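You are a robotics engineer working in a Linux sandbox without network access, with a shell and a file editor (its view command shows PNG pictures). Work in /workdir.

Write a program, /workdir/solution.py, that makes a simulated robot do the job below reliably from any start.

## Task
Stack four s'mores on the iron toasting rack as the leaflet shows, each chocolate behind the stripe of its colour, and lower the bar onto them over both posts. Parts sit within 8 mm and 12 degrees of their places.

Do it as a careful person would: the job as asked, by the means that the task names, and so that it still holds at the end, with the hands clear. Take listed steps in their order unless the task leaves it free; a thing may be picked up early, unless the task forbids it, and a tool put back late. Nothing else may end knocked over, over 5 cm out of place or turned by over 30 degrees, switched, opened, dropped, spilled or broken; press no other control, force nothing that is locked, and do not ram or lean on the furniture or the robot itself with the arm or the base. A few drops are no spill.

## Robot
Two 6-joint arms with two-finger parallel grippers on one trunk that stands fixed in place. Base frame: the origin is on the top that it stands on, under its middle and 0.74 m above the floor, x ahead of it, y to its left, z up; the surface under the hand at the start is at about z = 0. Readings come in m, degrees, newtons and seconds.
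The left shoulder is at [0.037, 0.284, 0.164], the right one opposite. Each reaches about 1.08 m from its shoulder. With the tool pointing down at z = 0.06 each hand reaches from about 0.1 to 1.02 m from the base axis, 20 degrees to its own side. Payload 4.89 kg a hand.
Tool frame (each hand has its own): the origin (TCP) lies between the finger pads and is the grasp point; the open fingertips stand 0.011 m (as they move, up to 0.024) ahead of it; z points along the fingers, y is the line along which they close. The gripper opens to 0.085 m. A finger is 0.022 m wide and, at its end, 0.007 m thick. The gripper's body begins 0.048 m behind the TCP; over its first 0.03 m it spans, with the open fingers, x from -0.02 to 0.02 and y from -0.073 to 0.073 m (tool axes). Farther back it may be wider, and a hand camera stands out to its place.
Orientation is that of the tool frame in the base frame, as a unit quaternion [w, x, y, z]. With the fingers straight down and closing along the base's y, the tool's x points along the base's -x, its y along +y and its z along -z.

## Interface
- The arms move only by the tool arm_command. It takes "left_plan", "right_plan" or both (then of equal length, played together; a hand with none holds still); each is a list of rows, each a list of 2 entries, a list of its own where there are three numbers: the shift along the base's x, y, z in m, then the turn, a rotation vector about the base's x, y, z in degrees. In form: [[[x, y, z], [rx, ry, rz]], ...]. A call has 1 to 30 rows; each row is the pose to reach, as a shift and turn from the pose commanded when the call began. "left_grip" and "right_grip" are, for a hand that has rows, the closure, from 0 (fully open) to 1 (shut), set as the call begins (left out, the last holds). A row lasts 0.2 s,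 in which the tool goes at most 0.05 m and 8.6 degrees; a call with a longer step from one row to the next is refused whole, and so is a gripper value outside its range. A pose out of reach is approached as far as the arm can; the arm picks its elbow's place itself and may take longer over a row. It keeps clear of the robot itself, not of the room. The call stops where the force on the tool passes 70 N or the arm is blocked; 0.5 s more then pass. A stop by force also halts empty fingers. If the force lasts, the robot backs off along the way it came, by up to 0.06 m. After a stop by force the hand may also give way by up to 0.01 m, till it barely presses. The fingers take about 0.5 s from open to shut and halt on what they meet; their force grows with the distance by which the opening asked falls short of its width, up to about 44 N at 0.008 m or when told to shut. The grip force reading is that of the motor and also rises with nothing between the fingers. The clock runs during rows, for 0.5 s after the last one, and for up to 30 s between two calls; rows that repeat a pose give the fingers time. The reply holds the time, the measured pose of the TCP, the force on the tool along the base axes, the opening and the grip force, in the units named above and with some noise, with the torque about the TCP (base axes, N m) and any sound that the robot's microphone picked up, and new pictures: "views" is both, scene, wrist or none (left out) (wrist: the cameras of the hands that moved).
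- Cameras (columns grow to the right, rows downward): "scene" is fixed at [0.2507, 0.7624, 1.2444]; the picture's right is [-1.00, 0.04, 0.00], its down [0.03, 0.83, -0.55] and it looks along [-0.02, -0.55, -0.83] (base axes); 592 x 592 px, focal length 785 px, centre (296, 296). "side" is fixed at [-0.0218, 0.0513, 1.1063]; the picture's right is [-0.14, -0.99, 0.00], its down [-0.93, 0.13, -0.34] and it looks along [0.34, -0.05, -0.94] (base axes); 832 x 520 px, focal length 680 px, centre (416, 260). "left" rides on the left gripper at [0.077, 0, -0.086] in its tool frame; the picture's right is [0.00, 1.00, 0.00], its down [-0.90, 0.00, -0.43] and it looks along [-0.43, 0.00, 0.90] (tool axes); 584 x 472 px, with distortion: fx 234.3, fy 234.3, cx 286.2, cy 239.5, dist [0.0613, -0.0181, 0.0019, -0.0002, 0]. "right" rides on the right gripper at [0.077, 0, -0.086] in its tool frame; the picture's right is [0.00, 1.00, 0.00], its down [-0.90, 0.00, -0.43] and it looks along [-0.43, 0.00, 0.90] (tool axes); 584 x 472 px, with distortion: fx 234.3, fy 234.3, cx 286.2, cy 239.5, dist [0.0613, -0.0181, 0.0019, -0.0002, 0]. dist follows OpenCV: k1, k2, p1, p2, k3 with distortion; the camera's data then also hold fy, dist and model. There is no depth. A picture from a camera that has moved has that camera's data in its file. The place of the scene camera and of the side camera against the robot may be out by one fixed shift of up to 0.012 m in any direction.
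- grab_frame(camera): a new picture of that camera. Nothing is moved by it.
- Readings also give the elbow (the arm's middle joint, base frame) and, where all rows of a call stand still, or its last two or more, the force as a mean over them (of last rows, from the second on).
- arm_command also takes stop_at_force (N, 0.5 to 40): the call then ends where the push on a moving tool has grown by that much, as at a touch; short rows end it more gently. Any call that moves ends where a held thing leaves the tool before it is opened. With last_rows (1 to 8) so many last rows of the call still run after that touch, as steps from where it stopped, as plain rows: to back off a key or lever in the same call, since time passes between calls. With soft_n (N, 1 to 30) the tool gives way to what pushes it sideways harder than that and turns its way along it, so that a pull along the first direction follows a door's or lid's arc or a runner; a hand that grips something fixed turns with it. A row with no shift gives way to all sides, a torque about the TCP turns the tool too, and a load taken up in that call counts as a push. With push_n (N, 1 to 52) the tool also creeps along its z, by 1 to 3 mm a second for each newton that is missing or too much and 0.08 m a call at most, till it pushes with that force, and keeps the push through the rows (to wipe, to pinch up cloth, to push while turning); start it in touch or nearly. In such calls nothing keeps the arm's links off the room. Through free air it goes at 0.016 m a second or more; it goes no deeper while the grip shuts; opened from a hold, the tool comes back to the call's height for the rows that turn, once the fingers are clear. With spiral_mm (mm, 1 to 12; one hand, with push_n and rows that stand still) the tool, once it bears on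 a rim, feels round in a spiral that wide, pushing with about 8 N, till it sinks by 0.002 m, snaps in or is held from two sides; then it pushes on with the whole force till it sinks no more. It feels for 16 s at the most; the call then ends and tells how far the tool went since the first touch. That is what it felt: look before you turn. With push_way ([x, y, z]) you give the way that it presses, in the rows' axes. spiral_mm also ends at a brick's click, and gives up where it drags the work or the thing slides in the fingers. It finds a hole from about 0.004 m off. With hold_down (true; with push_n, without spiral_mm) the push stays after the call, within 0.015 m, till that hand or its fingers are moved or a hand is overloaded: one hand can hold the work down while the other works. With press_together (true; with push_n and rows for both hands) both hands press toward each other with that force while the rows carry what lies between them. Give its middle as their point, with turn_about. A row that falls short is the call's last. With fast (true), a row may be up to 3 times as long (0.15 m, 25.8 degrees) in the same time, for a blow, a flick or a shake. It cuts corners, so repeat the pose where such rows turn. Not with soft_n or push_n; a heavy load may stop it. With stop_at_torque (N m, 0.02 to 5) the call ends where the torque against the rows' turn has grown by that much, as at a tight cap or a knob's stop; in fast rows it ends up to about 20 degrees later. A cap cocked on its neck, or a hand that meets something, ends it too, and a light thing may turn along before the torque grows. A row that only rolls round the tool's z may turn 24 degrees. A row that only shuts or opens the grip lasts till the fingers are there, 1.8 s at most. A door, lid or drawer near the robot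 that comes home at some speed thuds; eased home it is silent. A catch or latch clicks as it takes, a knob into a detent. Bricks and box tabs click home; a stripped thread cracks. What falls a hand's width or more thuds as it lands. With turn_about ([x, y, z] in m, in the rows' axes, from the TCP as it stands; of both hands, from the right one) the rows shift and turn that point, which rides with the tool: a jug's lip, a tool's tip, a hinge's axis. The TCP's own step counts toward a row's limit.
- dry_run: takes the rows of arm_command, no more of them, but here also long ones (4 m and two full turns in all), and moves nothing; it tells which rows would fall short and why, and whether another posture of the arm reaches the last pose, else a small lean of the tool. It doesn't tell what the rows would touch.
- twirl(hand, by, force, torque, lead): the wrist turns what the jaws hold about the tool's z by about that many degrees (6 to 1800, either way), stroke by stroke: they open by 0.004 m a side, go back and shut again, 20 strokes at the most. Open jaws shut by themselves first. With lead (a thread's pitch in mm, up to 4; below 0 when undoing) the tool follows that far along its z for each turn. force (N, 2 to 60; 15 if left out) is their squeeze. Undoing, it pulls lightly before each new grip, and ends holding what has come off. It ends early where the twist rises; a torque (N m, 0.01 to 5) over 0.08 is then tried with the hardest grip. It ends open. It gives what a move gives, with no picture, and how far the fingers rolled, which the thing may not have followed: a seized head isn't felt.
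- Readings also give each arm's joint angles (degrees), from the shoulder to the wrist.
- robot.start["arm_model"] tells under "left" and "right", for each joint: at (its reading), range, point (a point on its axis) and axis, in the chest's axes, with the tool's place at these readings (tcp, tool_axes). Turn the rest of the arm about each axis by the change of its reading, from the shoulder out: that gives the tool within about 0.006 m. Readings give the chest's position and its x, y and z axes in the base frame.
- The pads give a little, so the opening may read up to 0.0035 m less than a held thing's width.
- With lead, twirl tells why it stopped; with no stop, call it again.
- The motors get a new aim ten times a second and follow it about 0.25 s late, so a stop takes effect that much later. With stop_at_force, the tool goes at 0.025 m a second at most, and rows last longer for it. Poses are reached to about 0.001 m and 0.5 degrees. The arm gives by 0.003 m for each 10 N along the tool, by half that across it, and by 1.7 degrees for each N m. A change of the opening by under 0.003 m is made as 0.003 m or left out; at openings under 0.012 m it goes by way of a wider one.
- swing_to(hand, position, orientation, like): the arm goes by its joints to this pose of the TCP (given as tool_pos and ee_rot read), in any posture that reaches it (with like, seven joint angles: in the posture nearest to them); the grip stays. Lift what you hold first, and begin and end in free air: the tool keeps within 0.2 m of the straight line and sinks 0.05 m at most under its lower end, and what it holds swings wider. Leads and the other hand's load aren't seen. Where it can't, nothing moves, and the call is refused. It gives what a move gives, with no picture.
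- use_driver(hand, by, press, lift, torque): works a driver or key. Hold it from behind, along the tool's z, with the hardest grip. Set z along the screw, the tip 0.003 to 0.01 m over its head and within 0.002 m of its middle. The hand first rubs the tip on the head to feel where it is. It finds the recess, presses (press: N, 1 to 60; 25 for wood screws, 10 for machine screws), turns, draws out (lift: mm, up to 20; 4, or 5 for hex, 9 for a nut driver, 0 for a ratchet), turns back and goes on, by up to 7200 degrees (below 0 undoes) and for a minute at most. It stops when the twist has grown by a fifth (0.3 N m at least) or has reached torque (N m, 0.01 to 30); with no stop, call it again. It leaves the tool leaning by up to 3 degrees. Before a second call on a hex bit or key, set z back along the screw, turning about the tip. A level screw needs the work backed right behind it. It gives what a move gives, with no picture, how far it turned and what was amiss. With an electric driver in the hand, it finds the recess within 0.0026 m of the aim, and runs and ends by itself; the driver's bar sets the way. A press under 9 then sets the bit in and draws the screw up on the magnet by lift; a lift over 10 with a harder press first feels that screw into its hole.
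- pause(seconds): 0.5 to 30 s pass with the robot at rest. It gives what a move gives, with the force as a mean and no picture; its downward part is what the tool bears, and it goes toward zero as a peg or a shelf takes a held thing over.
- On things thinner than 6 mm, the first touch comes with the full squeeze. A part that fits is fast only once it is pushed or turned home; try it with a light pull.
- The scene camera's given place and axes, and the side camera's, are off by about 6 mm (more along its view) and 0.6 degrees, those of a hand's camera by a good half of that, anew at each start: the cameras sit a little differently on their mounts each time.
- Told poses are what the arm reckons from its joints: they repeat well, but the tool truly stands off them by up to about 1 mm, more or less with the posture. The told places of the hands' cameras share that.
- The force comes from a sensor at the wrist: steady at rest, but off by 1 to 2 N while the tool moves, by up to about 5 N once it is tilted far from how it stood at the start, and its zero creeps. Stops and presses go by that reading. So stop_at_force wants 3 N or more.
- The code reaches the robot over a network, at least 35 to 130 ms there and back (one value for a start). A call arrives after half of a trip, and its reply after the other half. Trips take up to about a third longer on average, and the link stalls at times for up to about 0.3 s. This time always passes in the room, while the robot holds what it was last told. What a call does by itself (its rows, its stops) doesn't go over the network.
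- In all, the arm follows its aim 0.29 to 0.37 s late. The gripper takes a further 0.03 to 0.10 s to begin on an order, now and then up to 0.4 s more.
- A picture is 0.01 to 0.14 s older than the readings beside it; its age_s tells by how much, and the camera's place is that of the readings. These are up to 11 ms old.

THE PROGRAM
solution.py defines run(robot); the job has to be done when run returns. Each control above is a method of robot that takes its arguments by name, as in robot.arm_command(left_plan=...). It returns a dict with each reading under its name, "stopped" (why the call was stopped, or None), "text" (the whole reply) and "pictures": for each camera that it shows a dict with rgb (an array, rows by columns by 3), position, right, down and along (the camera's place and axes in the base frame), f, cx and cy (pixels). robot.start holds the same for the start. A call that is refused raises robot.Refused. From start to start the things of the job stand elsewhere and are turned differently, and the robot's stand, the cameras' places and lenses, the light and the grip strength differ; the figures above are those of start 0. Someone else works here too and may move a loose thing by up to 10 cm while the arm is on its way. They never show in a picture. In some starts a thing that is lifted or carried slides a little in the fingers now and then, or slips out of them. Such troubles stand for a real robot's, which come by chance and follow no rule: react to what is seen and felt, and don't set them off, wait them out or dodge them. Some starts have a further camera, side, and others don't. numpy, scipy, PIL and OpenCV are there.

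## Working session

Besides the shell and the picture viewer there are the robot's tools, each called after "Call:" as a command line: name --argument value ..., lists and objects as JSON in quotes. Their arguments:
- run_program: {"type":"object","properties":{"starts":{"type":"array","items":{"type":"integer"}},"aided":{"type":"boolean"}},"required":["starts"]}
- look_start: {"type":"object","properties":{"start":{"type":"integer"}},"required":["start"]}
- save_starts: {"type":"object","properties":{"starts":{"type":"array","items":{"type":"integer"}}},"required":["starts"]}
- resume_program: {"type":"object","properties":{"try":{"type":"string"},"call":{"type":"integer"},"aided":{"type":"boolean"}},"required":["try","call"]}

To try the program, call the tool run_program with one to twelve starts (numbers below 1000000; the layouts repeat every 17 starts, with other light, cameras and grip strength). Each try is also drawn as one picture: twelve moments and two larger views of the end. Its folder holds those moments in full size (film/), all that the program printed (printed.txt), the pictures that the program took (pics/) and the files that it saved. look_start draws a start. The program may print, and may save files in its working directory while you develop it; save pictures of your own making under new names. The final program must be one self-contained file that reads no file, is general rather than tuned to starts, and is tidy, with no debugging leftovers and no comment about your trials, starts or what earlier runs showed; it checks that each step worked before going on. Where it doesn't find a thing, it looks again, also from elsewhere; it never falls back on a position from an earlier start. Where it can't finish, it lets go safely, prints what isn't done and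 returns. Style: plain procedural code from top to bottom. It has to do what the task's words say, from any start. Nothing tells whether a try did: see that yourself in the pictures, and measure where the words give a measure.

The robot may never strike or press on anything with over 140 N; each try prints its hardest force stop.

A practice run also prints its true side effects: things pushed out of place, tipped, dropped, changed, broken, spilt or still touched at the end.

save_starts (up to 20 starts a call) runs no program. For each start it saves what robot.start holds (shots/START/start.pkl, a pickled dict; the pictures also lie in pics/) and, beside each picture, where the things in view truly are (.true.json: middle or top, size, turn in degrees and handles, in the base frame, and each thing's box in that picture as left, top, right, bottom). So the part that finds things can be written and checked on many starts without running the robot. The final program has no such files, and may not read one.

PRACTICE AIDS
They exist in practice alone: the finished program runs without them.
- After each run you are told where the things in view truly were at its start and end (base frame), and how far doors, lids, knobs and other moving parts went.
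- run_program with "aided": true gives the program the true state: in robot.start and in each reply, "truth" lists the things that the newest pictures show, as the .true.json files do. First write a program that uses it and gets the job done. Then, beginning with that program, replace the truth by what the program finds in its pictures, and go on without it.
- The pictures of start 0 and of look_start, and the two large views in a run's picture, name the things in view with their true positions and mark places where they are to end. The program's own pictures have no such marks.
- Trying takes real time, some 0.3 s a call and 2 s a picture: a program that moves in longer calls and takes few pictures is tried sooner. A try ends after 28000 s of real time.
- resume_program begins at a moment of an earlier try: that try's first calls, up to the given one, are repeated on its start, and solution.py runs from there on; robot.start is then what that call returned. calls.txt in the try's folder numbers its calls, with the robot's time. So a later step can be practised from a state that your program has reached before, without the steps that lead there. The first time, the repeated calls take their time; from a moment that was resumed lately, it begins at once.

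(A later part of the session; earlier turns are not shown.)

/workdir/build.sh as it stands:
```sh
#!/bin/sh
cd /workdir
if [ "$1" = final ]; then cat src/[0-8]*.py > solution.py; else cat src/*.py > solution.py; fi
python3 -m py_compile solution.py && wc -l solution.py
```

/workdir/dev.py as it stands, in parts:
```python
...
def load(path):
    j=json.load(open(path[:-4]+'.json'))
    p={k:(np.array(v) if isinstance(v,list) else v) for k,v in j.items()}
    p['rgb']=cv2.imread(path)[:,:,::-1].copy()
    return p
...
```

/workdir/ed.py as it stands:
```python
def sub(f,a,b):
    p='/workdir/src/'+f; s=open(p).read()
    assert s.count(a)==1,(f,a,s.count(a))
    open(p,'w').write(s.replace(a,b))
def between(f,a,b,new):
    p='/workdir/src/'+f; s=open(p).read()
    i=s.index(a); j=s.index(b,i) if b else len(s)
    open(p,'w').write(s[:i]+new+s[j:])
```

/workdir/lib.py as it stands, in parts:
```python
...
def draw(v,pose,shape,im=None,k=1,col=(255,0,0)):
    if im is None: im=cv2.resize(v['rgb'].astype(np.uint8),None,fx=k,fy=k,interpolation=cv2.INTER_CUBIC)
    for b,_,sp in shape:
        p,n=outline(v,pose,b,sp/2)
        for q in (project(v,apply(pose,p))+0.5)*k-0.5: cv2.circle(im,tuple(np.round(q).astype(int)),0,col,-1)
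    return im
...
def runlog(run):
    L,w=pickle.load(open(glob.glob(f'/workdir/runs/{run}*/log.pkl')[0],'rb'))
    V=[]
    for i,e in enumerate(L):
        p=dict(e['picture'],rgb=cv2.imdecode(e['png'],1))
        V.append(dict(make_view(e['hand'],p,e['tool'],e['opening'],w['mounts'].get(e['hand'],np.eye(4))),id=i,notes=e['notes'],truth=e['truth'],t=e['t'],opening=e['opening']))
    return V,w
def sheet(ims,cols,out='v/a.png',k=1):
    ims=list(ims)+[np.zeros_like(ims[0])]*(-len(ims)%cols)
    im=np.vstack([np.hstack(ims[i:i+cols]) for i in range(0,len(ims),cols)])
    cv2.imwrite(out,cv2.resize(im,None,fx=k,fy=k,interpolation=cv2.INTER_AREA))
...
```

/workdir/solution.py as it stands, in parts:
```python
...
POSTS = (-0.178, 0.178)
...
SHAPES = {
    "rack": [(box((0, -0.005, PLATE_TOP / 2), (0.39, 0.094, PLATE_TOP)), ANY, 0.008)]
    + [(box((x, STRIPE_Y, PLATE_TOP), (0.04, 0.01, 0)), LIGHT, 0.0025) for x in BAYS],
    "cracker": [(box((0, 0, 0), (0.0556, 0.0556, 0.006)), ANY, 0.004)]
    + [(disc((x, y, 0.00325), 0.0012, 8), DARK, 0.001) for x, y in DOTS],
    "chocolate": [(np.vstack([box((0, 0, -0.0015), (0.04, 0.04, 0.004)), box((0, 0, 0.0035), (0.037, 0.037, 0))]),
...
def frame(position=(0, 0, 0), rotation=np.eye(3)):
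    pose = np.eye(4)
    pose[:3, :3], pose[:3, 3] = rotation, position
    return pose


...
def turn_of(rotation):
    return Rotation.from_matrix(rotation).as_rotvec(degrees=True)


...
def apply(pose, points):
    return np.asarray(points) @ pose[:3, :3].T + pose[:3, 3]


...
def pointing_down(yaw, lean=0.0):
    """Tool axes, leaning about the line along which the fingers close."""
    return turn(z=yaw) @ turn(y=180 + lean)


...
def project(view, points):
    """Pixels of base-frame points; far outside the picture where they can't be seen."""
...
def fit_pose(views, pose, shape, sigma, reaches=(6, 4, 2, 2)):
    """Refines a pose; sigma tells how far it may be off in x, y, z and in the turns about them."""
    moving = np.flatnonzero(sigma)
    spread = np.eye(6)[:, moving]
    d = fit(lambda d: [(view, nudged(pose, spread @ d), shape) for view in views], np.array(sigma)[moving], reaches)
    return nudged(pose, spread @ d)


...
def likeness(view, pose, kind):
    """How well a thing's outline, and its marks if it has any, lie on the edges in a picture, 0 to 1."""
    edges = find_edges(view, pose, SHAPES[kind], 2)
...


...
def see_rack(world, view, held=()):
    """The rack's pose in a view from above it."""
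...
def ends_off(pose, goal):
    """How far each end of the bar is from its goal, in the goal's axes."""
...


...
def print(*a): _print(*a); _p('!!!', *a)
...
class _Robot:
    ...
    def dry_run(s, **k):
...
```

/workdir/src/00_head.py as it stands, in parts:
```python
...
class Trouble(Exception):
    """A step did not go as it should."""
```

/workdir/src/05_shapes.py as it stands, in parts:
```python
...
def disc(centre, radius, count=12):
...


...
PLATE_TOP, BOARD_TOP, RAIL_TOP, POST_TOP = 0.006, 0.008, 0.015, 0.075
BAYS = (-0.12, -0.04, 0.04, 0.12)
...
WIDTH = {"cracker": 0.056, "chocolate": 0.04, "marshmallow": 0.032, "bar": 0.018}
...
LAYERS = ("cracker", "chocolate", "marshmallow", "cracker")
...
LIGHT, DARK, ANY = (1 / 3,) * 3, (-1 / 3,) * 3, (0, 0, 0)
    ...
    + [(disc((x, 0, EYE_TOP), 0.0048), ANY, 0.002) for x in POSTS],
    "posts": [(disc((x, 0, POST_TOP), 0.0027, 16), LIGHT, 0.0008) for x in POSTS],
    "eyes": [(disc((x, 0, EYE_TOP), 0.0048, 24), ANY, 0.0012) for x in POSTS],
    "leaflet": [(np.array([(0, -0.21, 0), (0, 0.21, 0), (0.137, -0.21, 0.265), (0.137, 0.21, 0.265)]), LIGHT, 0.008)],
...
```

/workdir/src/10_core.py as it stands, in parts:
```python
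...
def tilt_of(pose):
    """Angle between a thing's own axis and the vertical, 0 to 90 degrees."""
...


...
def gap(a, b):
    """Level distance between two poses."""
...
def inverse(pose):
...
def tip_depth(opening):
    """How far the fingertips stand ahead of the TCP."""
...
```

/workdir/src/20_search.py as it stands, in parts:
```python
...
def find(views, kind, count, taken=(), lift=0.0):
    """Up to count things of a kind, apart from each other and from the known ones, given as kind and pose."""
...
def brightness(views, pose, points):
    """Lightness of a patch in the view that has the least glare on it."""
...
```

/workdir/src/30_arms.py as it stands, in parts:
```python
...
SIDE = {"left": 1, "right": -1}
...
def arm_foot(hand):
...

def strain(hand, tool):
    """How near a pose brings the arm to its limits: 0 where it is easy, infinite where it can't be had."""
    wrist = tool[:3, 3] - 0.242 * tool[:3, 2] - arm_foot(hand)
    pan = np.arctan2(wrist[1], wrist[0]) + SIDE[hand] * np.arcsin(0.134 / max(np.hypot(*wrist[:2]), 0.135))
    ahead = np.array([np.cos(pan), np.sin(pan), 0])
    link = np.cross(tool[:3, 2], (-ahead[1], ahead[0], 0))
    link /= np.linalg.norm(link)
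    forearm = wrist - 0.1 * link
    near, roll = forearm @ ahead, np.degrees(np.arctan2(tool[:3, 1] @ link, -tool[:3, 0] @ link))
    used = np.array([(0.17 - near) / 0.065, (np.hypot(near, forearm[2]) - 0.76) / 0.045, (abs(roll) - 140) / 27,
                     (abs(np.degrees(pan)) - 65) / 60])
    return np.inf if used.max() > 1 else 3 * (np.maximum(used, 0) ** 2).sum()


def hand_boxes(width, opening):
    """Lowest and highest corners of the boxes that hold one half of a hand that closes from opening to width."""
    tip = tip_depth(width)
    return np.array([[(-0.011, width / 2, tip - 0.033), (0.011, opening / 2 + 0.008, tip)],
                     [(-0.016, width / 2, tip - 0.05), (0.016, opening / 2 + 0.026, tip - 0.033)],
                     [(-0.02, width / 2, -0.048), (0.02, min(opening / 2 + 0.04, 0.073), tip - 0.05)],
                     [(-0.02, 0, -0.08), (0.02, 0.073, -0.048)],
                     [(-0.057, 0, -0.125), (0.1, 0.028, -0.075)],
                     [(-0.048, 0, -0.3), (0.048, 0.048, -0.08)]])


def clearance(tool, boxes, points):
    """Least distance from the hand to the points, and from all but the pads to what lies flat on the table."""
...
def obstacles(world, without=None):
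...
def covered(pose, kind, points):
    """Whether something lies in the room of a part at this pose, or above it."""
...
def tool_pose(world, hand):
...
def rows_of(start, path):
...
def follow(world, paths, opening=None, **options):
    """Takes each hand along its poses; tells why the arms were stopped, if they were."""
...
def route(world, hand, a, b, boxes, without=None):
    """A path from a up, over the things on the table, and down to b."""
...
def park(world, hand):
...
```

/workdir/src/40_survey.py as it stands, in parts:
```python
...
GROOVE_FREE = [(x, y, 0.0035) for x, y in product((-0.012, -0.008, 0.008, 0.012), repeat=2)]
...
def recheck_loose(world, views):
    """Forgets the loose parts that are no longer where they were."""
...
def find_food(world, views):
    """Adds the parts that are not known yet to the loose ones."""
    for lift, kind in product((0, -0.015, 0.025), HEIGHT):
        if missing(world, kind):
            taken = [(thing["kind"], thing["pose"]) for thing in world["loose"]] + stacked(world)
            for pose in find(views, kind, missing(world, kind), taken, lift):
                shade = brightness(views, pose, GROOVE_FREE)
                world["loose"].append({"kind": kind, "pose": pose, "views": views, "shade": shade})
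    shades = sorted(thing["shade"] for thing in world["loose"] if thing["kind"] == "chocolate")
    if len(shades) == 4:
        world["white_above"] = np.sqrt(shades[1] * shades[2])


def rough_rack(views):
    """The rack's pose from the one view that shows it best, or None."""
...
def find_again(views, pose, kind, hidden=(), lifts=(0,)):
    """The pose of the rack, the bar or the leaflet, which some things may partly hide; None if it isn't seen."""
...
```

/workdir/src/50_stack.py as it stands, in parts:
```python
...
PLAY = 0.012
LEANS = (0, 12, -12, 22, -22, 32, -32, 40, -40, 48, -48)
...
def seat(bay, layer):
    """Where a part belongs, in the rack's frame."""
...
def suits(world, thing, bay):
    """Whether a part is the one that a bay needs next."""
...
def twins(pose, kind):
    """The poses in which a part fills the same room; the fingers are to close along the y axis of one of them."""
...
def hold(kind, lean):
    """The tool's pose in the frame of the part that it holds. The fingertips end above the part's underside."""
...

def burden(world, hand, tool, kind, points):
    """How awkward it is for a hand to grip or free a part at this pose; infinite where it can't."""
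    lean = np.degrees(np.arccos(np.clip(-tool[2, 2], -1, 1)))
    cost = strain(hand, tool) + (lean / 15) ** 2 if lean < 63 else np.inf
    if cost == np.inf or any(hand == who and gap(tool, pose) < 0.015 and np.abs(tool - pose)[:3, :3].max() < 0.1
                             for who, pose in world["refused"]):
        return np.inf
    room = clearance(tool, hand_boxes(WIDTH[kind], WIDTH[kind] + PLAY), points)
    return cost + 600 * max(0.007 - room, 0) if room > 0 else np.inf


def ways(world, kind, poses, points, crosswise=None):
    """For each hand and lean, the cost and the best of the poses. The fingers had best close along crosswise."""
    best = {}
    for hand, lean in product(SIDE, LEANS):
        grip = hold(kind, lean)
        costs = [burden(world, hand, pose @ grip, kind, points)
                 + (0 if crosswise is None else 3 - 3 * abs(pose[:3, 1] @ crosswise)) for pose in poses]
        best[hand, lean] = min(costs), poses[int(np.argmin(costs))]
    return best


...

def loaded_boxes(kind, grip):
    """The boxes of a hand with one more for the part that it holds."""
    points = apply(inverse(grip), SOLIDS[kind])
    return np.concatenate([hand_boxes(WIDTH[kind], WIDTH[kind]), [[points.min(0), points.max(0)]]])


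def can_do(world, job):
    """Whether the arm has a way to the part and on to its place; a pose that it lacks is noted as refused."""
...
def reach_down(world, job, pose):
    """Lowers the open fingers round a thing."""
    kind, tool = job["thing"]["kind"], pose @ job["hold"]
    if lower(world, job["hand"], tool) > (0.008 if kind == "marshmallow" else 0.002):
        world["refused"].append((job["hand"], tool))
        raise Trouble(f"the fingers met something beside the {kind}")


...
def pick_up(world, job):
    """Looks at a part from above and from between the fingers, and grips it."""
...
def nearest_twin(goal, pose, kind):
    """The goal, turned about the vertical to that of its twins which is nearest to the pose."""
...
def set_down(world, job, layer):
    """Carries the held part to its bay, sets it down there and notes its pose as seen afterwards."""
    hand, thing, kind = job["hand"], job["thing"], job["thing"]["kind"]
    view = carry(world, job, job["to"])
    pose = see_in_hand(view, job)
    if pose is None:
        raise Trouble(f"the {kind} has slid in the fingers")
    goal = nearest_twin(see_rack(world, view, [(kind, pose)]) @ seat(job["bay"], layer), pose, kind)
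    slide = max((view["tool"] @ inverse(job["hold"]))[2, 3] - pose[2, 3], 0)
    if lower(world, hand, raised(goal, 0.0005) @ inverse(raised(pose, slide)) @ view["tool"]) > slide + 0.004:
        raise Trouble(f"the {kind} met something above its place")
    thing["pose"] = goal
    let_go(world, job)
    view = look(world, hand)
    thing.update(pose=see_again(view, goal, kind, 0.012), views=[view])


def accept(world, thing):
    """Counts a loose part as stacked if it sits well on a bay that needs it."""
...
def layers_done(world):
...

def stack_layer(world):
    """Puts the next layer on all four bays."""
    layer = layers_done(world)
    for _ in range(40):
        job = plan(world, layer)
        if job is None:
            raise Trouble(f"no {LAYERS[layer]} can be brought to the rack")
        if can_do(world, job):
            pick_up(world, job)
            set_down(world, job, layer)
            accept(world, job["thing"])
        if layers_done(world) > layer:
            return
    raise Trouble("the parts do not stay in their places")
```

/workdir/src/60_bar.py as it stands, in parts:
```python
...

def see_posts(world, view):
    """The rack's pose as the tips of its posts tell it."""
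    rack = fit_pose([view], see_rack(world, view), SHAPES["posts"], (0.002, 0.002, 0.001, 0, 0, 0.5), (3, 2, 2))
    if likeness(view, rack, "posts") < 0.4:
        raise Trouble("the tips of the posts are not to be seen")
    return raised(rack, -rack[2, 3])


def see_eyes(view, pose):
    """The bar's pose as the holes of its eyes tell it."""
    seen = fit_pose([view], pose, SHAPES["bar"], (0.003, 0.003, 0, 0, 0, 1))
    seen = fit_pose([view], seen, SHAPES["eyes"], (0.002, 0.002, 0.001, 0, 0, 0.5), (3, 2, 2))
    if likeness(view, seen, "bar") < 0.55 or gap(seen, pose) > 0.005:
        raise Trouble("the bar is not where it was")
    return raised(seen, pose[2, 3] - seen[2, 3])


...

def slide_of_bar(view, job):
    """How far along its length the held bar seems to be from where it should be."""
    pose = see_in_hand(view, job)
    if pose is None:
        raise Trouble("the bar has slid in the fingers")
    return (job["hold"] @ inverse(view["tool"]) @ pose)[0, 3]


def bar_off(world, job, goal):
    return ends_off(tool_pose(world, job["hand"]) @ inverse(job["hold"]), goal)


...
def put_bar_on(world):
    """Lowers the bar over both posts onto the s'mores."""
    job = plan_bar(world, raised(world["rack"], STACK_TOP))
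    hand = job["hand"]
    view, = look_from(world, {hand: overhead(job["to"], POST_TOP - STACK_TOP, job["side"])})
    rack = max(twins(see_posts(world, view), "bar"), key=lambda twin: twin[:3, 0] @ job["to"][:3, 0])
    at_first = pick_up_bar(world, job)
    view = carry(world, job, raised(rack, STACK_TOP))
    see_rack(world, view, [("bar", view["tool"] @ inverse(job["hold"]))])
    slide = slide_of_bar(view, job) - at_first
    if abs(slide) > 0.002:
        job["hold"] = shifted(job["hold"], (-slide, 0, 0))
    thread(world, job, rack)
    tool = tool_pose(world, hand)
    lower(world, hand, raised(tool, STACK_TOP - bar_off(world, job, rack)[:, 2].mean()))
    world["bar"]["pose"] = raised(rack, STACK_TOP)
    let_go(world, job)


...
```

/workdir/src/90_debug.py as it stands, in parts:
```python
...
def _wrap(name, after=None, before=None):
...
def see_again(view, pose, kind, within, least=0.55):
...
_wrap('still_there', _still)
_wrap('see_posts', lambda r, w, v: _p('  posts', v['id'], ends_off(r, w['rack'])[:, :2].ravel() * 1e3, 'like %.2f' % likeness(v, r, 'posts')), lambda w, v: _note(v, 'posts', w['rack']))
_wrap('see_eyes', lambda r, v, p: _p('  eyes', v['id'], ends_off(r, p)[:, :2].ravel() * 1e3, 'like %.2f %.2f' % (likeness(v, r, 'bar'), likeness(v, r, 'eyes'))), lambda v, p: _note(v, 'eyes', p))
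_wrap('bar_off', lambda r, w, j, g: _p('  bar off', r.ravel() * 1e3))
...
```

```bash
cd /workdir; cat > /tmp/e6.py <<'EOF'
from ed import *
between('30_arms.py','def rows_of(','def follow(','''def rows_of(start, path):
    """The poses as shifts and turns from start; a turn goes on beyond 180 degrees where the path does."""
    rows, twist = [], np.zeros(3)
    for pose in path:
        short = turn_of(pose[:3, :3] @ start[:3, :3].T)
        long = short - 360 * short / (np.linalg.norm(short) + 1e-9)
        twist = min((short, long), key=lambda way: np.linalg.norm(way - twist))
        rows.append([(pose[:3, 3] - start[:3, 3]).tolist(), twist.tolist()])
    return rows


''')
EOF
python3 /tmp/e6.py; cat > exp/reach.py <<'EOF'

import pickle, re
def run(robot):
    world = {"robot": robot, "now": dict(robot.start), "mounts": {}, "refused": [], "hand": "left", "job": None,
             "rack": None, "bar": {"pose": None}, "leaflet": None, "loose": [], "stacks": []}
    for hand in SIDE: park(world, hand)
    print({k: v for k, v in world["now"].items() if "elbow" in k or "angles" in k})
    rng = np.random.default_rng(1); out = []
    for hand in SIDE:
        start = tool_pose(world, hand); n = 0
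        while n < 450:
            x = rng.uniform(0.04, 0.45); y = SIDE[hand] * rng.uniform(-0.55, 0.35)
            tool = frame((x, y, rng.choice([0.03, 0.05, 0.1])), pointing_down(rng.uniform(0, 360), rng.choice([0, 0, 0, 12, -12, 22, -22, 32, -32, 45, -45])))
            if strain(hand, tool) == np.inf: continue
            via = frame((max(x, 0.3) + 0.12, y * 0.8, 0.12), tool[:3, :3])
            if strain(hand, via) == np.inf: continue
            leg = route(world, hand, start, via, hand_boxes(0.03, 0.085))
            if not leg: continue
            path = [leg[k] for k in np.linspace(0, len(leg) - 1, 8).astype(int)]
            path += [frame(via[:3, 3] + (tool[:3, 3] - via[:3, 3]) * t, tool[:3, :3]) for t in np.linspace(0.05, 1, 20)]
            out.append((hand, path, robot.dry_run(**{hand + "_plan": rows_of(start, path)})["text"])); n += 1
    pickle.dump((out, {k: v for k, v in world["now"].items() if k != "pictures"}, robot.start["arm_model"]), open("reach.pkl", "wb"))
EOF
cat src/0*.py src/[1-5]*.py exp/reach.py > solution.py
cat > t.py <<'EOF'
from lib import *
ims=[]
for s in (70,71,77,81,82):
    V,w=runlog(f'015_start{s}')
    v=[v for v in V if any(n[0]=='posts' for n in v['notes'])][-1]
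    r0=see_rack(w,v); r=fit_pose([v], r0, SHAPES["posts"], (0.002, 0.002, 0.001, 0, 0, 0.5), (3, 2, 2))
    t=[t for t in v['truth'] if 'iron' in t['name']][0]
    print(s,v['hand'],ends_off(r,r0).ravel()*1e3,likeness(v,r,'posts'))
    for k in (0,1):
        c=apply(r0,(POSTS[k],0,0.068)); 
        im=draw(v,r,SHAPES['posts'],k=8,col=(0,255,0)); im=draw(v,r0,SHAPES['posts'],im,8,(255,0,0))
        p=((project(v,c)+.5)*8).astype(int); ims.append(im[p[1]-80:p[1]+80,p[0]-140:p[0]+140,::-1])
sheet(ims,4)
EOF
python3 t.py
```

```text
70 left [ 0.8  -1.32 -1.3   0.8   0.2  -1.3 ] 0.5316950850200245
71 right [ 0.61  0.38 -0.45  0.61 -0.05 -0.45] 0.57640390246341
77 right [ 0.27 -1.02 -0.4   0.26 -0.31 -0.4 ] 0.6919773934020215
81 left [ 0.31 -1.89 -0.77  0.31 -0.23 -0.77] 0.6224175602352707
82 left [ 1.03 -0.73 -0.79  1.03 -0.27 -0.79] 0.7353500425110105
```

View /workdir/v/a.png

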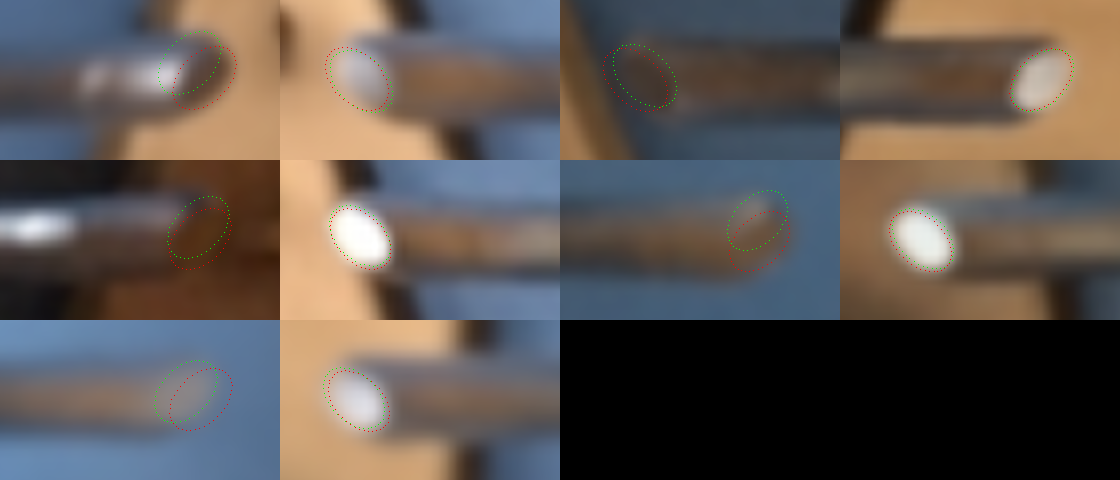

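Call:
run_program --starts '[75]' --aided true

```text
start 75: the program ran to its end; ended at 89 s after 902 calls; force stops 0; side effects: none; picture: runs/016_start75/film.png
truly, at the start (base frame, m): iron toasting rack middle [0.152, -0.021, 0.038], turned 79.0 degrees; graham cracker middle [0.343, 0.272, 0.018], turned -85.0 degrees; graham cracker middle [0.333, 0.359, 0.018], turned -87.0 degrees; graham cracker middle [0.249, 0.277, 0.018], turned -91.0 degrees; graham cracker middle [0.249, 0.352, 0.018], turned -94.0 degrees; graham cracker middle [0.338, -0.278, 0.018], turned -97.0 degrees; graham cracker middle [0.338, -0.369, 0.018], turned -97.0 degrees; graham cracker middle [0.248, -0.284, 0.018], turned -82.0 degrees; graham cracker middle [0.261, -0.372, 0.018], turned -88.0 degrees; milk chocolate square middle [0.434, 0.137, 0.019], turned -87.0 degrees; white chocolate square middle [0.435, 0.267, 0.019], turned -90.0 degrees; milk chocolate square middle [0.435, 0.194, 0.019], turned -90.0 degrees; white chocolate square middle [0.433, 0.332, 0.019], turned -89.0 degrees; marshmallow middle [0.494, -0.309, 0.016], turned 87.0 degrees; marshmallow middle [0.421, -0.009, 0.015], turned 14.0 degrees; marshmallow middle [0.479, -0.017, 0.015], turned 51.0 degrees
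truly, at the end (base frame, m): iron toasting rack middle [0.152, -0.021, 0.038], turned 79.0 degrees; graham cracker middle [0.343, 0.272, 0.018], turned -85.0 degrees; graham cracker middle [0.333, 0.359, 0.018], turned -87.0 degrees; graham cracker middle [0.249, 0.277, 0.018], turned -91.0 degrees; graham cracker middle [0.249, 0.352, 0.018], turned -94.0 degrees; graham cracker middle [0.338, -0.278, 0.018], turned -97.0 degrees; graham cracker middle [0.338, -0.369, 0.018], turned -97.0 degrees; graham cracker middle [0.248, -0.284, 0.018], turned -82.0 degrees; graham cracker middle [0.261, -0.372, 0.018], turned -88.0 degrees; milk chocolate square middle [0.434, 0.137, 0.019], turned -87.0 degrees; white chocolate square middle [0.435, 0.267, 0.019], turned -90.0 degrees; milk chocolate square middle [0.435, 0.194, 0.019], turned -90.0 degrees; white chocolate square middle [0.433, 0.332, 0.019], turned -89.0 degrees; marshmallow middle [0.494, -0.309, 0.016], turned 87.0 degrees; marshmallow middle [0.421, -0.009, 0.015], turned 14.0 degrees; marshmallow middle [0.479, -0.017, 0.015], turned 51.0 degrees
{'left_joint angles': [-40.4, -19.2, 0.0, 73.9, 54.6, 90.0, -40.4], 'left_elbow': [-0.042, 0.3241, 0.565], 'right_joint angles': [-40.4, -19.2, 0.0, 73.8, 54.7, 90.0, -40.5], 'right_elbow': [-0.0419, -0.3239, 0.565]}
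```

```bash
cd /workdir; cat > t.py <<'EOF'
from lib import *
import re,collections
out,now,model=pickle.load(open('runs/016_start75/reach.pkl','rb'))
for j in model['left']['joints'] if 'joints' in model['left'] else model['left']: print(j)
C=collections.Counter(); D=[]
for hand,path,text in out:
    m=re.search(r'\(row (\d+): ([^;]*);',text)
    why=m.group(2) if m else 'ok'; k=int(m.group(1))-1 if m else len(path)
    C[why,k<8]+=1
    D+=[(hand,p,'ok') for p in path[7:k]]
    if m and k>=8: D.append((hand,path[k],why))
print(C); pickle.dump(D,open('reach.pkl','wb'))
print([t for _,_,t in out if 'short' in t][:2])
EOF
python3 t.py
```

```text
at
range
point
axis
slides
tcp
tool_axes
Counter({('ok', False): 633, ('the arm would meet the other arm', False): 221, ("the arm would meet the robot's body", False): 41, ('the arm would meet the other arm', True): 4, ('joint 6 at its end (1 is at the shoulder)', False): 1})
['left hand would fall short: row 24, 25, 26, 27, 28 (row 24: the arm would meet the other arm; short by 0.005 m and 0.0 degrees; no clear posture reaches the last pose from here; it does with the tool turned by [-27.0, 13.0, 0.0] degrees about the base axes)', 'left hand would fall short: row 22, 23, 24, 25, 26, 27, 28 (row 22: the arm would meet the other arm; short by 0.008 m and 0.0 degrees; no clear posture reaches the last pose from here; it does with the tool turned by [-11.0, 10.0, 0.0] degrees about the base axes)']
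```

```bash
cd /workdir; cat > t.py <<'EOF'
from lib import *
out,now,model=pickle.load(open('runs/016_start75/reach.pkl','rb'))
m=model['left']
for a,p,x in zip(m['at'],m['point'],m['axis']): print(a,np.array(p)*1e3,np.array(x))
D=pickle.load(open('reach.pkl','rb'))
def joints(hand,tool):
    wrist = tool[:3, 3] - 0.242 * tool[:3, 2] - arm_foot(hand)
    pan = np.arctan2(wrist[1], wrist[0]) + SIDE[hand] * np.arcsin(0.134 / max(np.hypot(*wrist[:2]), 0.135))
    ahead = np.array([np.cos(pan), np.sin(pan), 0]); side=np.array((-ahead[1], ahead[0], 0))
    link = np.cross(tool[:3, 2], side); link /= np.linalg.norm(link)
    w=wrist+arm_foot(hand); w1=w-0.1*link; w0=w1+SIDE[hand]*0.134*side
    P=np.array([tool[:3,3],apply(tool,(0,0,-.07)),apply(tool,(.077,0,-.086)),apply(tool,(0,0,-.15)),w,w1,w0])
    return P*(1,SIDE[hand],1)
J=np.array([joints(h,p) for h,p,_ in D]); why=np.array([w for *_,w in D])
pickle.dump((J,why),open('J.pkl','wb'))
im=np.full((2*520,3*420,3),255,np.uint8)
for n,k in enumerate((0,2,3,4,5,6)):
    o=np.array([n%3*420+20,n//3*520+20])
    for lab,col in (('ok',(200,200,200)),('other',(0,0,255)),('body',(255,0,0))):
        for p in J[np.char.find(why,lab)>=0 ,k]: cv2.circle(im,tuple((o+[p[0]*600+60,(p[1]+.65)*470]).astype(int)),1+(lab!='ok'),col,-1)
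    for q in ((.06,-.42),(0,0)): cv2.drawMarker(im,tuple((o+[q[0]*600+60,(q[1]+.65)*470]).astype(int)),(0,0,0))
    cv2.putText(im,str(k),tuple(o),0,.6,(0,0,0))
cv2.imwrite('v/a.png',im)
EOF
python3 t.py
```

```text
16.53 [ 60. 420.   0.] [ 0.  0. -1.]
7.18 [ 20.7 287.7   0. ] [0.28 0.96 0.  ]
0.0 [ 20.7 287.7   0. ] [0. 0. 0.]
81.21 [109.  398.2 421.7] [0.28 0.96 0.  ]
88.39 [484.6 286.7 432.7] [-0.28 -0.96  0.  ]
89.96 [448.5 165.  432.7] [ 0.96 -0.28  0.  ]
16.55 [544.3 136.4 332.7] [0. 0. 1.]
```

View /workdir/v/a.png

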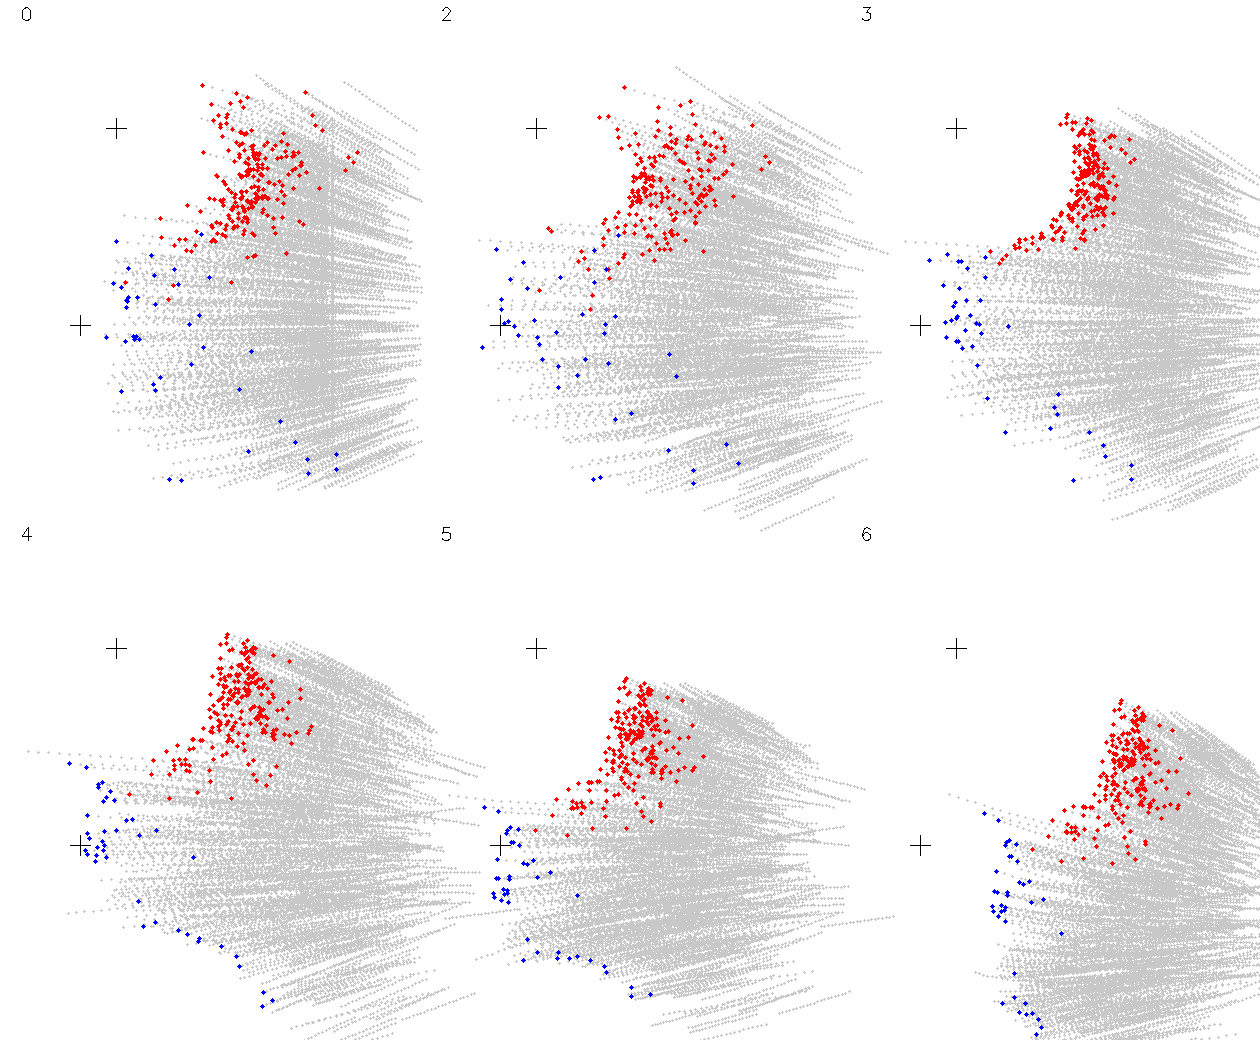

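```bash
cd /workdir; cat > t.py <<'EOF'
from lib import *
from scipy.optimize import minimize
J,why=pickle.load(open('J.pkl','rb'))
ok=why=='ok'; oth=np.char.find(why,'other')>=0; body=np.char.find(why,'body')>=0
def seg(P,a,b):
    a,b=np.array(a),np.array(b); t=np.clip((P-a)@(b-a)/((b-a)@(b-a)),0,1); return np.linalg.norm(P-a-t[...,None]*(b-a),axis=-1)
S=(0.149,-0.315,0.164)
for name,d in (('sh',np.linalg.norm(J-S,axis=2)),('up',seg(J,S,(0.045,-0.404,0.565))),('base',seg(J,(0.06,-0.42,0),(0.06,-0.42,0.164)))):
    print(name,'ok min',np.percentile(d[ok],0.1,axis=0)*1e3,'\n   bad 10/50/90',*(np.percentile(d[oth],q,axis=0)*1e3 for q in (10,50,90)))
def score(p,J): return np.minimum(np.linalg.norm(J[:,3]-(p[0],p[1],p[2]),axis=1)-p[3],np.linalg.norm(J[:,4]-(p[0],p[1],p[2]),axis=1)-p[4])
f=lambda p: np.mean(np.abs(score(p,J[oth])))+30*np.mean(np.maximum(-score(p,J[ok]),0))
r=minimize(f,[.149,-.315,.164,.16,.16],method='Nelder-Mead',options=dict(maxiter=4000)); print(r.x*1e3,np.percentile(score(r.x,J[oth]),[5,50,80,95,100])*1e3,np.mean(score(r.x,J[ok])<0))
d=np.hypot(J[:,:,0],J[:,:,1]); near=body&(d[:,3]<0.2)
print('body',near.sum(),body.sum()); 
for j in J[near][:14]: print(j[[0,2,4,5]].ravel()*1e3)
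D=pickle.load(open('reach.pkl','rb'))
print([round(strain(h,p),1) for (h,p,w),n in zip(D,body&~near) if n])
print(np.percentile(d[ok],0.1,axis=0)*1e3, np.percentile(d[near],[10,50,90],axis=0)*1e3)
EOF
python3 t.py
```

```text
sh ok min [134.96 137.74 102.75 139.79 153.87 143.15 254.22] 
   bad 10/50/90 [138.55 129.97  94.22 132.56 154.94 149.35 248.69] [174.02 151.03 161.95 158.   206.34 204.88 300.45] [232.67 186.96 218.74 186.19 247.2  272.   366.05]
up ok min [134.96 137.74 102.51 139.35 129.95 119.43 242.12] 
   bad 10/50/90 [138.55 129.97  94.08 130.71 125.31 115.95 243.08] [174.02 151.03 161.95 156.29 172.42 176.19 292.99] [232.67 186.96 218.74 183.76 231.47 252.33 359.53]
base ok min [189.71 207.6  176.57 224.85 244.82 249.33 362.82] 
   bad 10/50/90 [209.88 215.18 204.43 230.39 244.83 245.83 364.37] [267.44 266.48 261.9  265.11 286.04 309.6  421.68] [325.65 296.76 330.02 302.97 351.68 379.61 490.89]
[ 115.3  -332.87  235.53  174.64  138.89] [-21.36   1.95  23.32  42.64  60.34] 0.004059701492537314
body 30 41
[125.07 -44.53 100.    24.86   2.93 132.13   9.17  10.36 305.23 -10.07 101.9  269.88]
[205.14  46.53  48.    94.41  14.57  54.36  40.74  -0.93 219.12  13.3   95.23 219.43]
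[  81.61 -121.74  102.      2.62  -54.69  152.89   12.49  -63.08  326.38   -4.75   30.79  296.53]
[ 44.5   25.27 100.   -29.58  46.26 186.    44.5   25.27 342.    14.3  120.6  342.  ]
[ 55.98 -88.61  50.   137.3  -24.41 100.89 127.14 -32.44 274.38  84.29  57.48 265.46]
[ 91.53  29.22  53.5   98.32 132.6  104.39  97.47 119.68 277.88  45.08 199.15 247.22]
[  61.5  -178.8    50.     17.14  -96.84  118.11   37.55 -134.55  286.71   17.76  -38.58  266.77]
[ 93.58  22.69  57.    46.45 -77.66  89.13  39.07 -93.38 262.23  19.22  -5.91 306.43]
[ 69.67 139.61  30.    63.32  24.53  36.36  60.25 -31.25 201.12  38.54  38.42 269.49]
[ 78.14 -37.77  50.   174.36  17.32  82.13 189.43  25.95 255.23 129.39 105.53 263.08]
[  69.61  -79.89   53.5    -5.9  -161.07   85.63  -17.73 -173.79  258.73  -26.54  -81.85  297.05]
[ 119.36 -149.71   48.    157.54 -158.52  156.58   31.03 -129.33  272.38   12.07  -32.5   256.12]
[122.92 125.83  39.   142.21  71.73 139.13 106.02 173.23 275.71  39.3  245.21 256.54]
[125.56 139.34  34.5   66.43  40.41  40.86  37.77  -7.54 205.62  16.13  71.75 262.58]
[np.float64(0.5), np.float64(0.8), np.float64(0.7), np.float64(1.0), np.float64(0.7), np.float64(0.0), np.float64(0.8), np.float64(0.4), np.float64(1.5), np.float64(1.5), np.float64(3.6)]
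[100.03 101.8   52.66  92.25  61.21  49.   158.65] [[ 91.29  79.98  32.39  61.61  28.39  30.8  142.17]
 [151.3  115.64 134.97  96.5   97.76  72.85 182.25]
 [204.92 175.55 199.54 153.61 167.46 126.   241.9 ]]
```

```bash
cd /workdir; cat > /tmp/e7.py <<'EOF'
from ed import *
sub('05_shapes.py','''    "posts": [(disc((x, 0, POST_TOP), 0.0027, 16), LIGHT, 0.0008) for x in POSTS],\n''','')
between('60_bar.py','def see_posts(','def see_eyes','')
sub('60_bar.py','twins(see_posts(world, view), "bar")','twins(see_rack(world, view), "bar")')
between('60_bar.py','def slide_of_bar(','def bar_off','''def slide_of_bar(view, job):
    """How far along its length the held bar seems to be from where it should be."""
    expected = view["tool"] @ inverse(job["hold"])
    return (inverse(expected) @ see_again(view, expected, "bar", 0.015, 0.5))[0, 3]


''')
sub('60_bar.py','if abs(slide) > 0.002:','if abs(slide) > 0.003:')
between('90_debug.py',"_wrap('see_posts'","_wrap('see_eyes'","")
between('30_arms.py','def strain(','def hand_boxes','''def strain(hand, tool):
    """How near a pose is to the arm's limits, the trunk and the other arm: 0 if easy, infinite if out of bounds."""
    wrist = tool[:3, 3] - 0.242 * tool[:3, 2] - arm_foot(hand)
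    pan = np.arctan2(wrist[1], wrist[0]) + SIDE[hand] * np.arcsin(0.134 / max(np.hypot(*wrist[:2]), 0.135))
    ahead = np.array([np.cos(pan), np.sin(pan), 0])
    link = tool[2, 2] * -ahead + (0, 0, tool[:3, 2] @ ahead)
    link /= np.linalg.norm(link)
    forearm = wrist - 0.1 * link
    near, roll = forearm @ ahead, np.degrees(np.arctan2(tool[:3, 1] @ link, -tool[:3, 0] @ link))
    flange = tool[:3, 3] - 0.15 * tool[:3, 2]
    parked_shoulder = (0.115, -0.333 * SIDE[hand], 0.235)
    used = np.array([(0.17 - near) / 0.065, (np.hypot(near, forearm[2]) - 0.76) / 0.045, (abs(roll) - 140) / 27,
                     (abs(np.degrees(pan)) - 65) / 60, (0.26 - np.linalg.norm(flange - parked_shoulder)) / 0.075,
                     (0.15 - np.hypot(*flange[:2])) / 0.08])
    return np.inf if used.max() > 1 else 3 * (np.maximum(used, 0) ** 2).sum()


''')
between('50_stack.py','def burden(','def ways(','''def digging(world, tool, kind):
    """How deep the fingertips would stand in the table or in the rack's plate."""
    tips = apply(tool, [(x, side * (WIDTH[kind] / 2 + y), tip_depth(WIDTH[kind]))
                        for x, y, side in product((-0.011, 0, 0.011), (0, 0.013), (-1, 1))])
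    on_plate = (np.abs(apply(inverse(world["rack"]), tips)[:, :2] - (0, -0.005)) < (0.197, 0.049)).all(1)
    return max((on_plate * PLATE_TOP - tips[:, 2]).max(), 0)


def ruled_out(world, hand, tool):
    """Whether this arm could not reach such a pose before, or the fingers of either hand met something there."""
    return (any(hand == who and gap(tool, pose) < 0.015 and np.abs(tool - pose)[:3, :3].max() < 0.1
                for who, pose in world["refused"])
            or any(gap(tool, pose) < 0.01 and np.abs(np.diag(tool[:3, :3].T @ pose[:3, :3])).min() > 0.99
                   for pose in world["blocked"]))


def burden(world, hand, tool, kind, points):
    """How awkward it is for a hand to grip or free a part at this pose; infinite where it can't."""
    lean = np.degrees(np.arccos(np.clip(-tool[2, 2], -1, 1)))
    cost = strain(hand, tool) + (lean / 15) ** 2 if lean < 63 else np.inf
    if cost == np.inf or ruled_out(world, hand, tool):
        return np.inf
    room = clearance(tool, hand_boxes(WIDTH[kind], WIDTH[kind] + PLAY), points)
    return cost + 600 * max(0.007 - room, 0) + 2000 * digging(world, tool, kind) if room > 0 else np.inf


''')
between('50_stack.py','def ways(','def loaded_boxes','''def ways(world, kind, pose, points, crosswise=None):
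    """For each hand and lean, the cost and the best twin of a pose. The fingers had best close along crosswise."""
    best, poses = {}, twins(pose, kind)
    points = points[np.linalg.norm(points - pose[:3, 3], axis=1) < 0.36]
    for hand, lean in product(SIDE, LEANS):
        grip = hold(kind, lean)
        costs = [burden(world, hand, twin @ grip, kind, points)
                 + (0 if crosswise is None else 3 - 3 * abs(twin[:3, 1] @ crosswise)) for twin in poses]
        best[hand, lean] = min(costs), poses[int(np.argmin(costs))]
    return best


def job_table(world, things, goals, allowed):
    """The cheapest job that takes a thing (row) to a goal (column), for the pairs that are allowed and free."""
    kind, jobs = things[0]["kind"], {}
    around = [obstacles(world, thing) for thing in things]
    picks = [ways(world, kind, thing["pose"], points) for thing, points in zip(things, around)]
    for column, goal in enumerate(goals):
        nearest = int(np.argmin([gap(thing["pose"], goal) for thing in things]))
        places = ways(world, kind, goal, around[nearest], goal[:3, 1])
        for row, (thing, pick) in enumerate(zip(things, picks)):
            costs = {way: pick[way][0] + places[way][0] + 0.5 * (way[0] != world["hand"]) for way in pick}
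            hand, lean = way = min(costs, key=costs.get)
            free = not any(covered(pose, kind, around[row]) for pose in (goal, thing["pose"]))
            if costs[way] < np.inf and free and allowed(thing, column):
                jobs[row, column] = {"thing": thing, "hand": hand, "hold": hold(kind, lean), "from": pick[way][1],
                                     "to": places[way][1], "cost": costs[way], "bay": None}
    return jobs


def plan(world, layer):
    """The next job of a layer, chosen so that those that are left stay easy; None if there is none."""
    kind = LAYERS[layer]
    things = [thing for thing in world["loose"] if thing["kind"] == kind]
    bays = [bay for bay, stack in enumerate(world["stacks"]) if len(stack) == layer]
    if not things:
        return None
    jobs = job_table(world, things, [world["rack"] @ seat(bay, layer) for bay in bays],
                     lambda thing, column: suits(world, thing, bays[column]))
    costs = np.full((len(things), len(bays)), 1000.0)
    for cell, job in jobs.items():
        # A part that has strayed may lie on others, so it goes first.
        costs[cell] = job["cost"] - 20 * job["thing"]["strayed"]
    chosen = min(zip(*linear_sum_assignment(costs)), key=lambda cell: costs[cell])
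    if chosen in jobs:
        return dict(jobs[chosen], bay=bays[chosen[1]])
    # No grip serves at both ends: the part first goes to a spot that another one has left, to be gripped anew.
    spots = [pose for name, pose in world["spots"] if name == kind]
    jobs = job_table(world, things, spots, lambda thing, column: not thing.get("regripped"))
    return min(jobs.values(), key=lambda job: job["cost"], default=None)


''')
sub('50_stack.py','''        world["refused"].append((job["hand"], tool))
        raise Trouble(f"the fingers met''','''        world["blocked"].append(tool)
        raise Trouble(f"the fingers met''')
sub('50_stack.py','''    goal = nearest_twin(see_rack(world, view, [(kind, pose)]) @ seat(job["bay"], layer), pose, kind)
''','''    goal = job["to"] if job["bay"] is None else see_rack(world, view, [(kind, pose)]) @ seat(job["bay"], layer)
    goal = nearest_twin(goal, pose, kind)
''')
sub('50_stack.py','''views=[view])


def accept''','''views=[view], regripped=job["bay"] is None)


def accept''')
sub('50_stack.py','Carries the held part to its bay,','Carries the held part to its goal,')
between('50_stack.py','def stack_layer(',None,'''def next_job(world, layer):
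    """The next job that an arm can do."""
    for _ in range(150):
        job = plan(world, layer)
        if job is None:
            break
        if can_do(world, job):
            return job
    world["blocked"].clear()
    raise Trouble(f"no {LAYERS[layer]} can be brought to the rack")


def stack_layer(world):
    """Puts the next layer on all four bays."""
    layer = layers_done(world)
    for _ in range(12):
        job = next_job(world, layer)
        pick_up(world, job)
        set_down(world, job, layer)
        accept(world, job["thing"])
        if tilt_of(job["from"]) < 1 and not job["thing"]["strayed"]:
            world["spots"].append((LAYERS[layer], job["from"]))
        if layers_done(world) > layer:
            return
    raise Trouble("the parts do not stay in their places")
''')
sub('40_survey.py','''                shade = brightness(views, pose, GROOVE_FREE)
                world["loose"].append({"kind": kind, "pose": pose, "views": views, "shade": shade})
''','''                world["loose"].append({"kind": kind, "pose": pose, "views": views, "strayed": world["surveys"] > 1,
                                       "shade": brightness(views, pose, GROOVE_FREE)})
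''')
sub('70_run.py','''"refused": [], "hand": "left",
             "job": None,''','''"hand": "left", "job": None,
             "refused": [], "blocked": [], "spots": [],
            ''')
EOF
python3 /tmp/e7.py; sed -n '/^def run/,/done = False/p' src/70_run.py; cat > t.py <<'EOF'
from lib import *
import cProfile,pstats
D=pickle.load(open('reach.pkl','rb'))
s=np.array([strain(h,p) for h,p,_ in D]); ok=np.array([w=='ok' for *_,w in D])
print('ok->inf',np.mean(s[ok]==np.inf),'bad->inf',np.mean(s[~ok]==np.inf),np.percentile(np.minimum(s[~ok],9),[10,25,50]))
V,w=runlog('015_start75')
W={"mounts":w['mounts'],"surveys":1,"hand":"left","refused":[],"blocked":[],"spots":[],"rack":w['rack'],"leaflet":None,"bar":{"kind":"bar","pose":None},"loose":[],"stacks":[[] for _ in BAYS],"white_bays":w['white_bays']}
views=V[:14]
pr=cProfile.Profile(); pr.enable()
for name,f in (('rough',lambda:rough_rack(views[:8])),('leaf',lambda:W.update(leaflet=find_again(views,None,'leaflet'))),('bar',lambda:W['bar'].update(pose=find_again(views,None,'bar'))),('food',lambda:find_food(W,views)),('recheck',lambda:recheck_loose(W,views)),('plan0',lambda:plan(W,0))):
    t=time.time(); f(); print(name,round(time.time()-t,1))
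pr.disable(); pstats.Stats(pr).sort_stats('tottime').print_stats(6)
EOF
python3 t.py | cut -c1-150
```

```text
def run(robot):
    world = {"robot": robot, "now": dict(robot.start), "mounts": {}, "surveys": 0, "hand": "left", "job": None,
             "refused": [], "blocked": [], "spots": [],
             "rack": None, "leaflet": None, "bar": {"kind": "bar", "pose": None}, "bar_home": None,
             "loose": [], "stacks": [[] for _ in BAYS], "white_bays": None, "white_above": None}
    done = False
ok->inf 0.011641791044776119 bad->inf 0.5551330798479087 [0.98 1.83 9.  ]
rough 15.1
leaf 9.0
bar 22.2
food 36.1
recheck 3.3
plan0 1.4
         1654320 function calls (1642865 primitive calls) in 86.982 seconds

   Ordered by: internal time
   List reduced from 317 to 6 due to restriction <6>

   ncalls  tottime  percall  cumtime  percall filename:lineno(function)
    11520   46.936    0.004   46.936    0.004 {matchTemplate}
    31834    6.831    0.000    8.246    0.000 /workdir/src/10_core.py:65(project)
       64    6.171    0.096   57.437    0.897 /workdir/src/20_search.py:51(vote)
       14    4.240    0.303    6.615    0.472 /workdir/src/20_search.py:74(round_score)
    38402    2.805    0.000    2.805    0.000 {method 'reduce' of 'numpy.ufunc' objects}
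     5413    2.203    0.000    2.203    0.000 {remap}
```

```bash
cd /workdir; ./build.sh
```

```text
1484 solution.py
```

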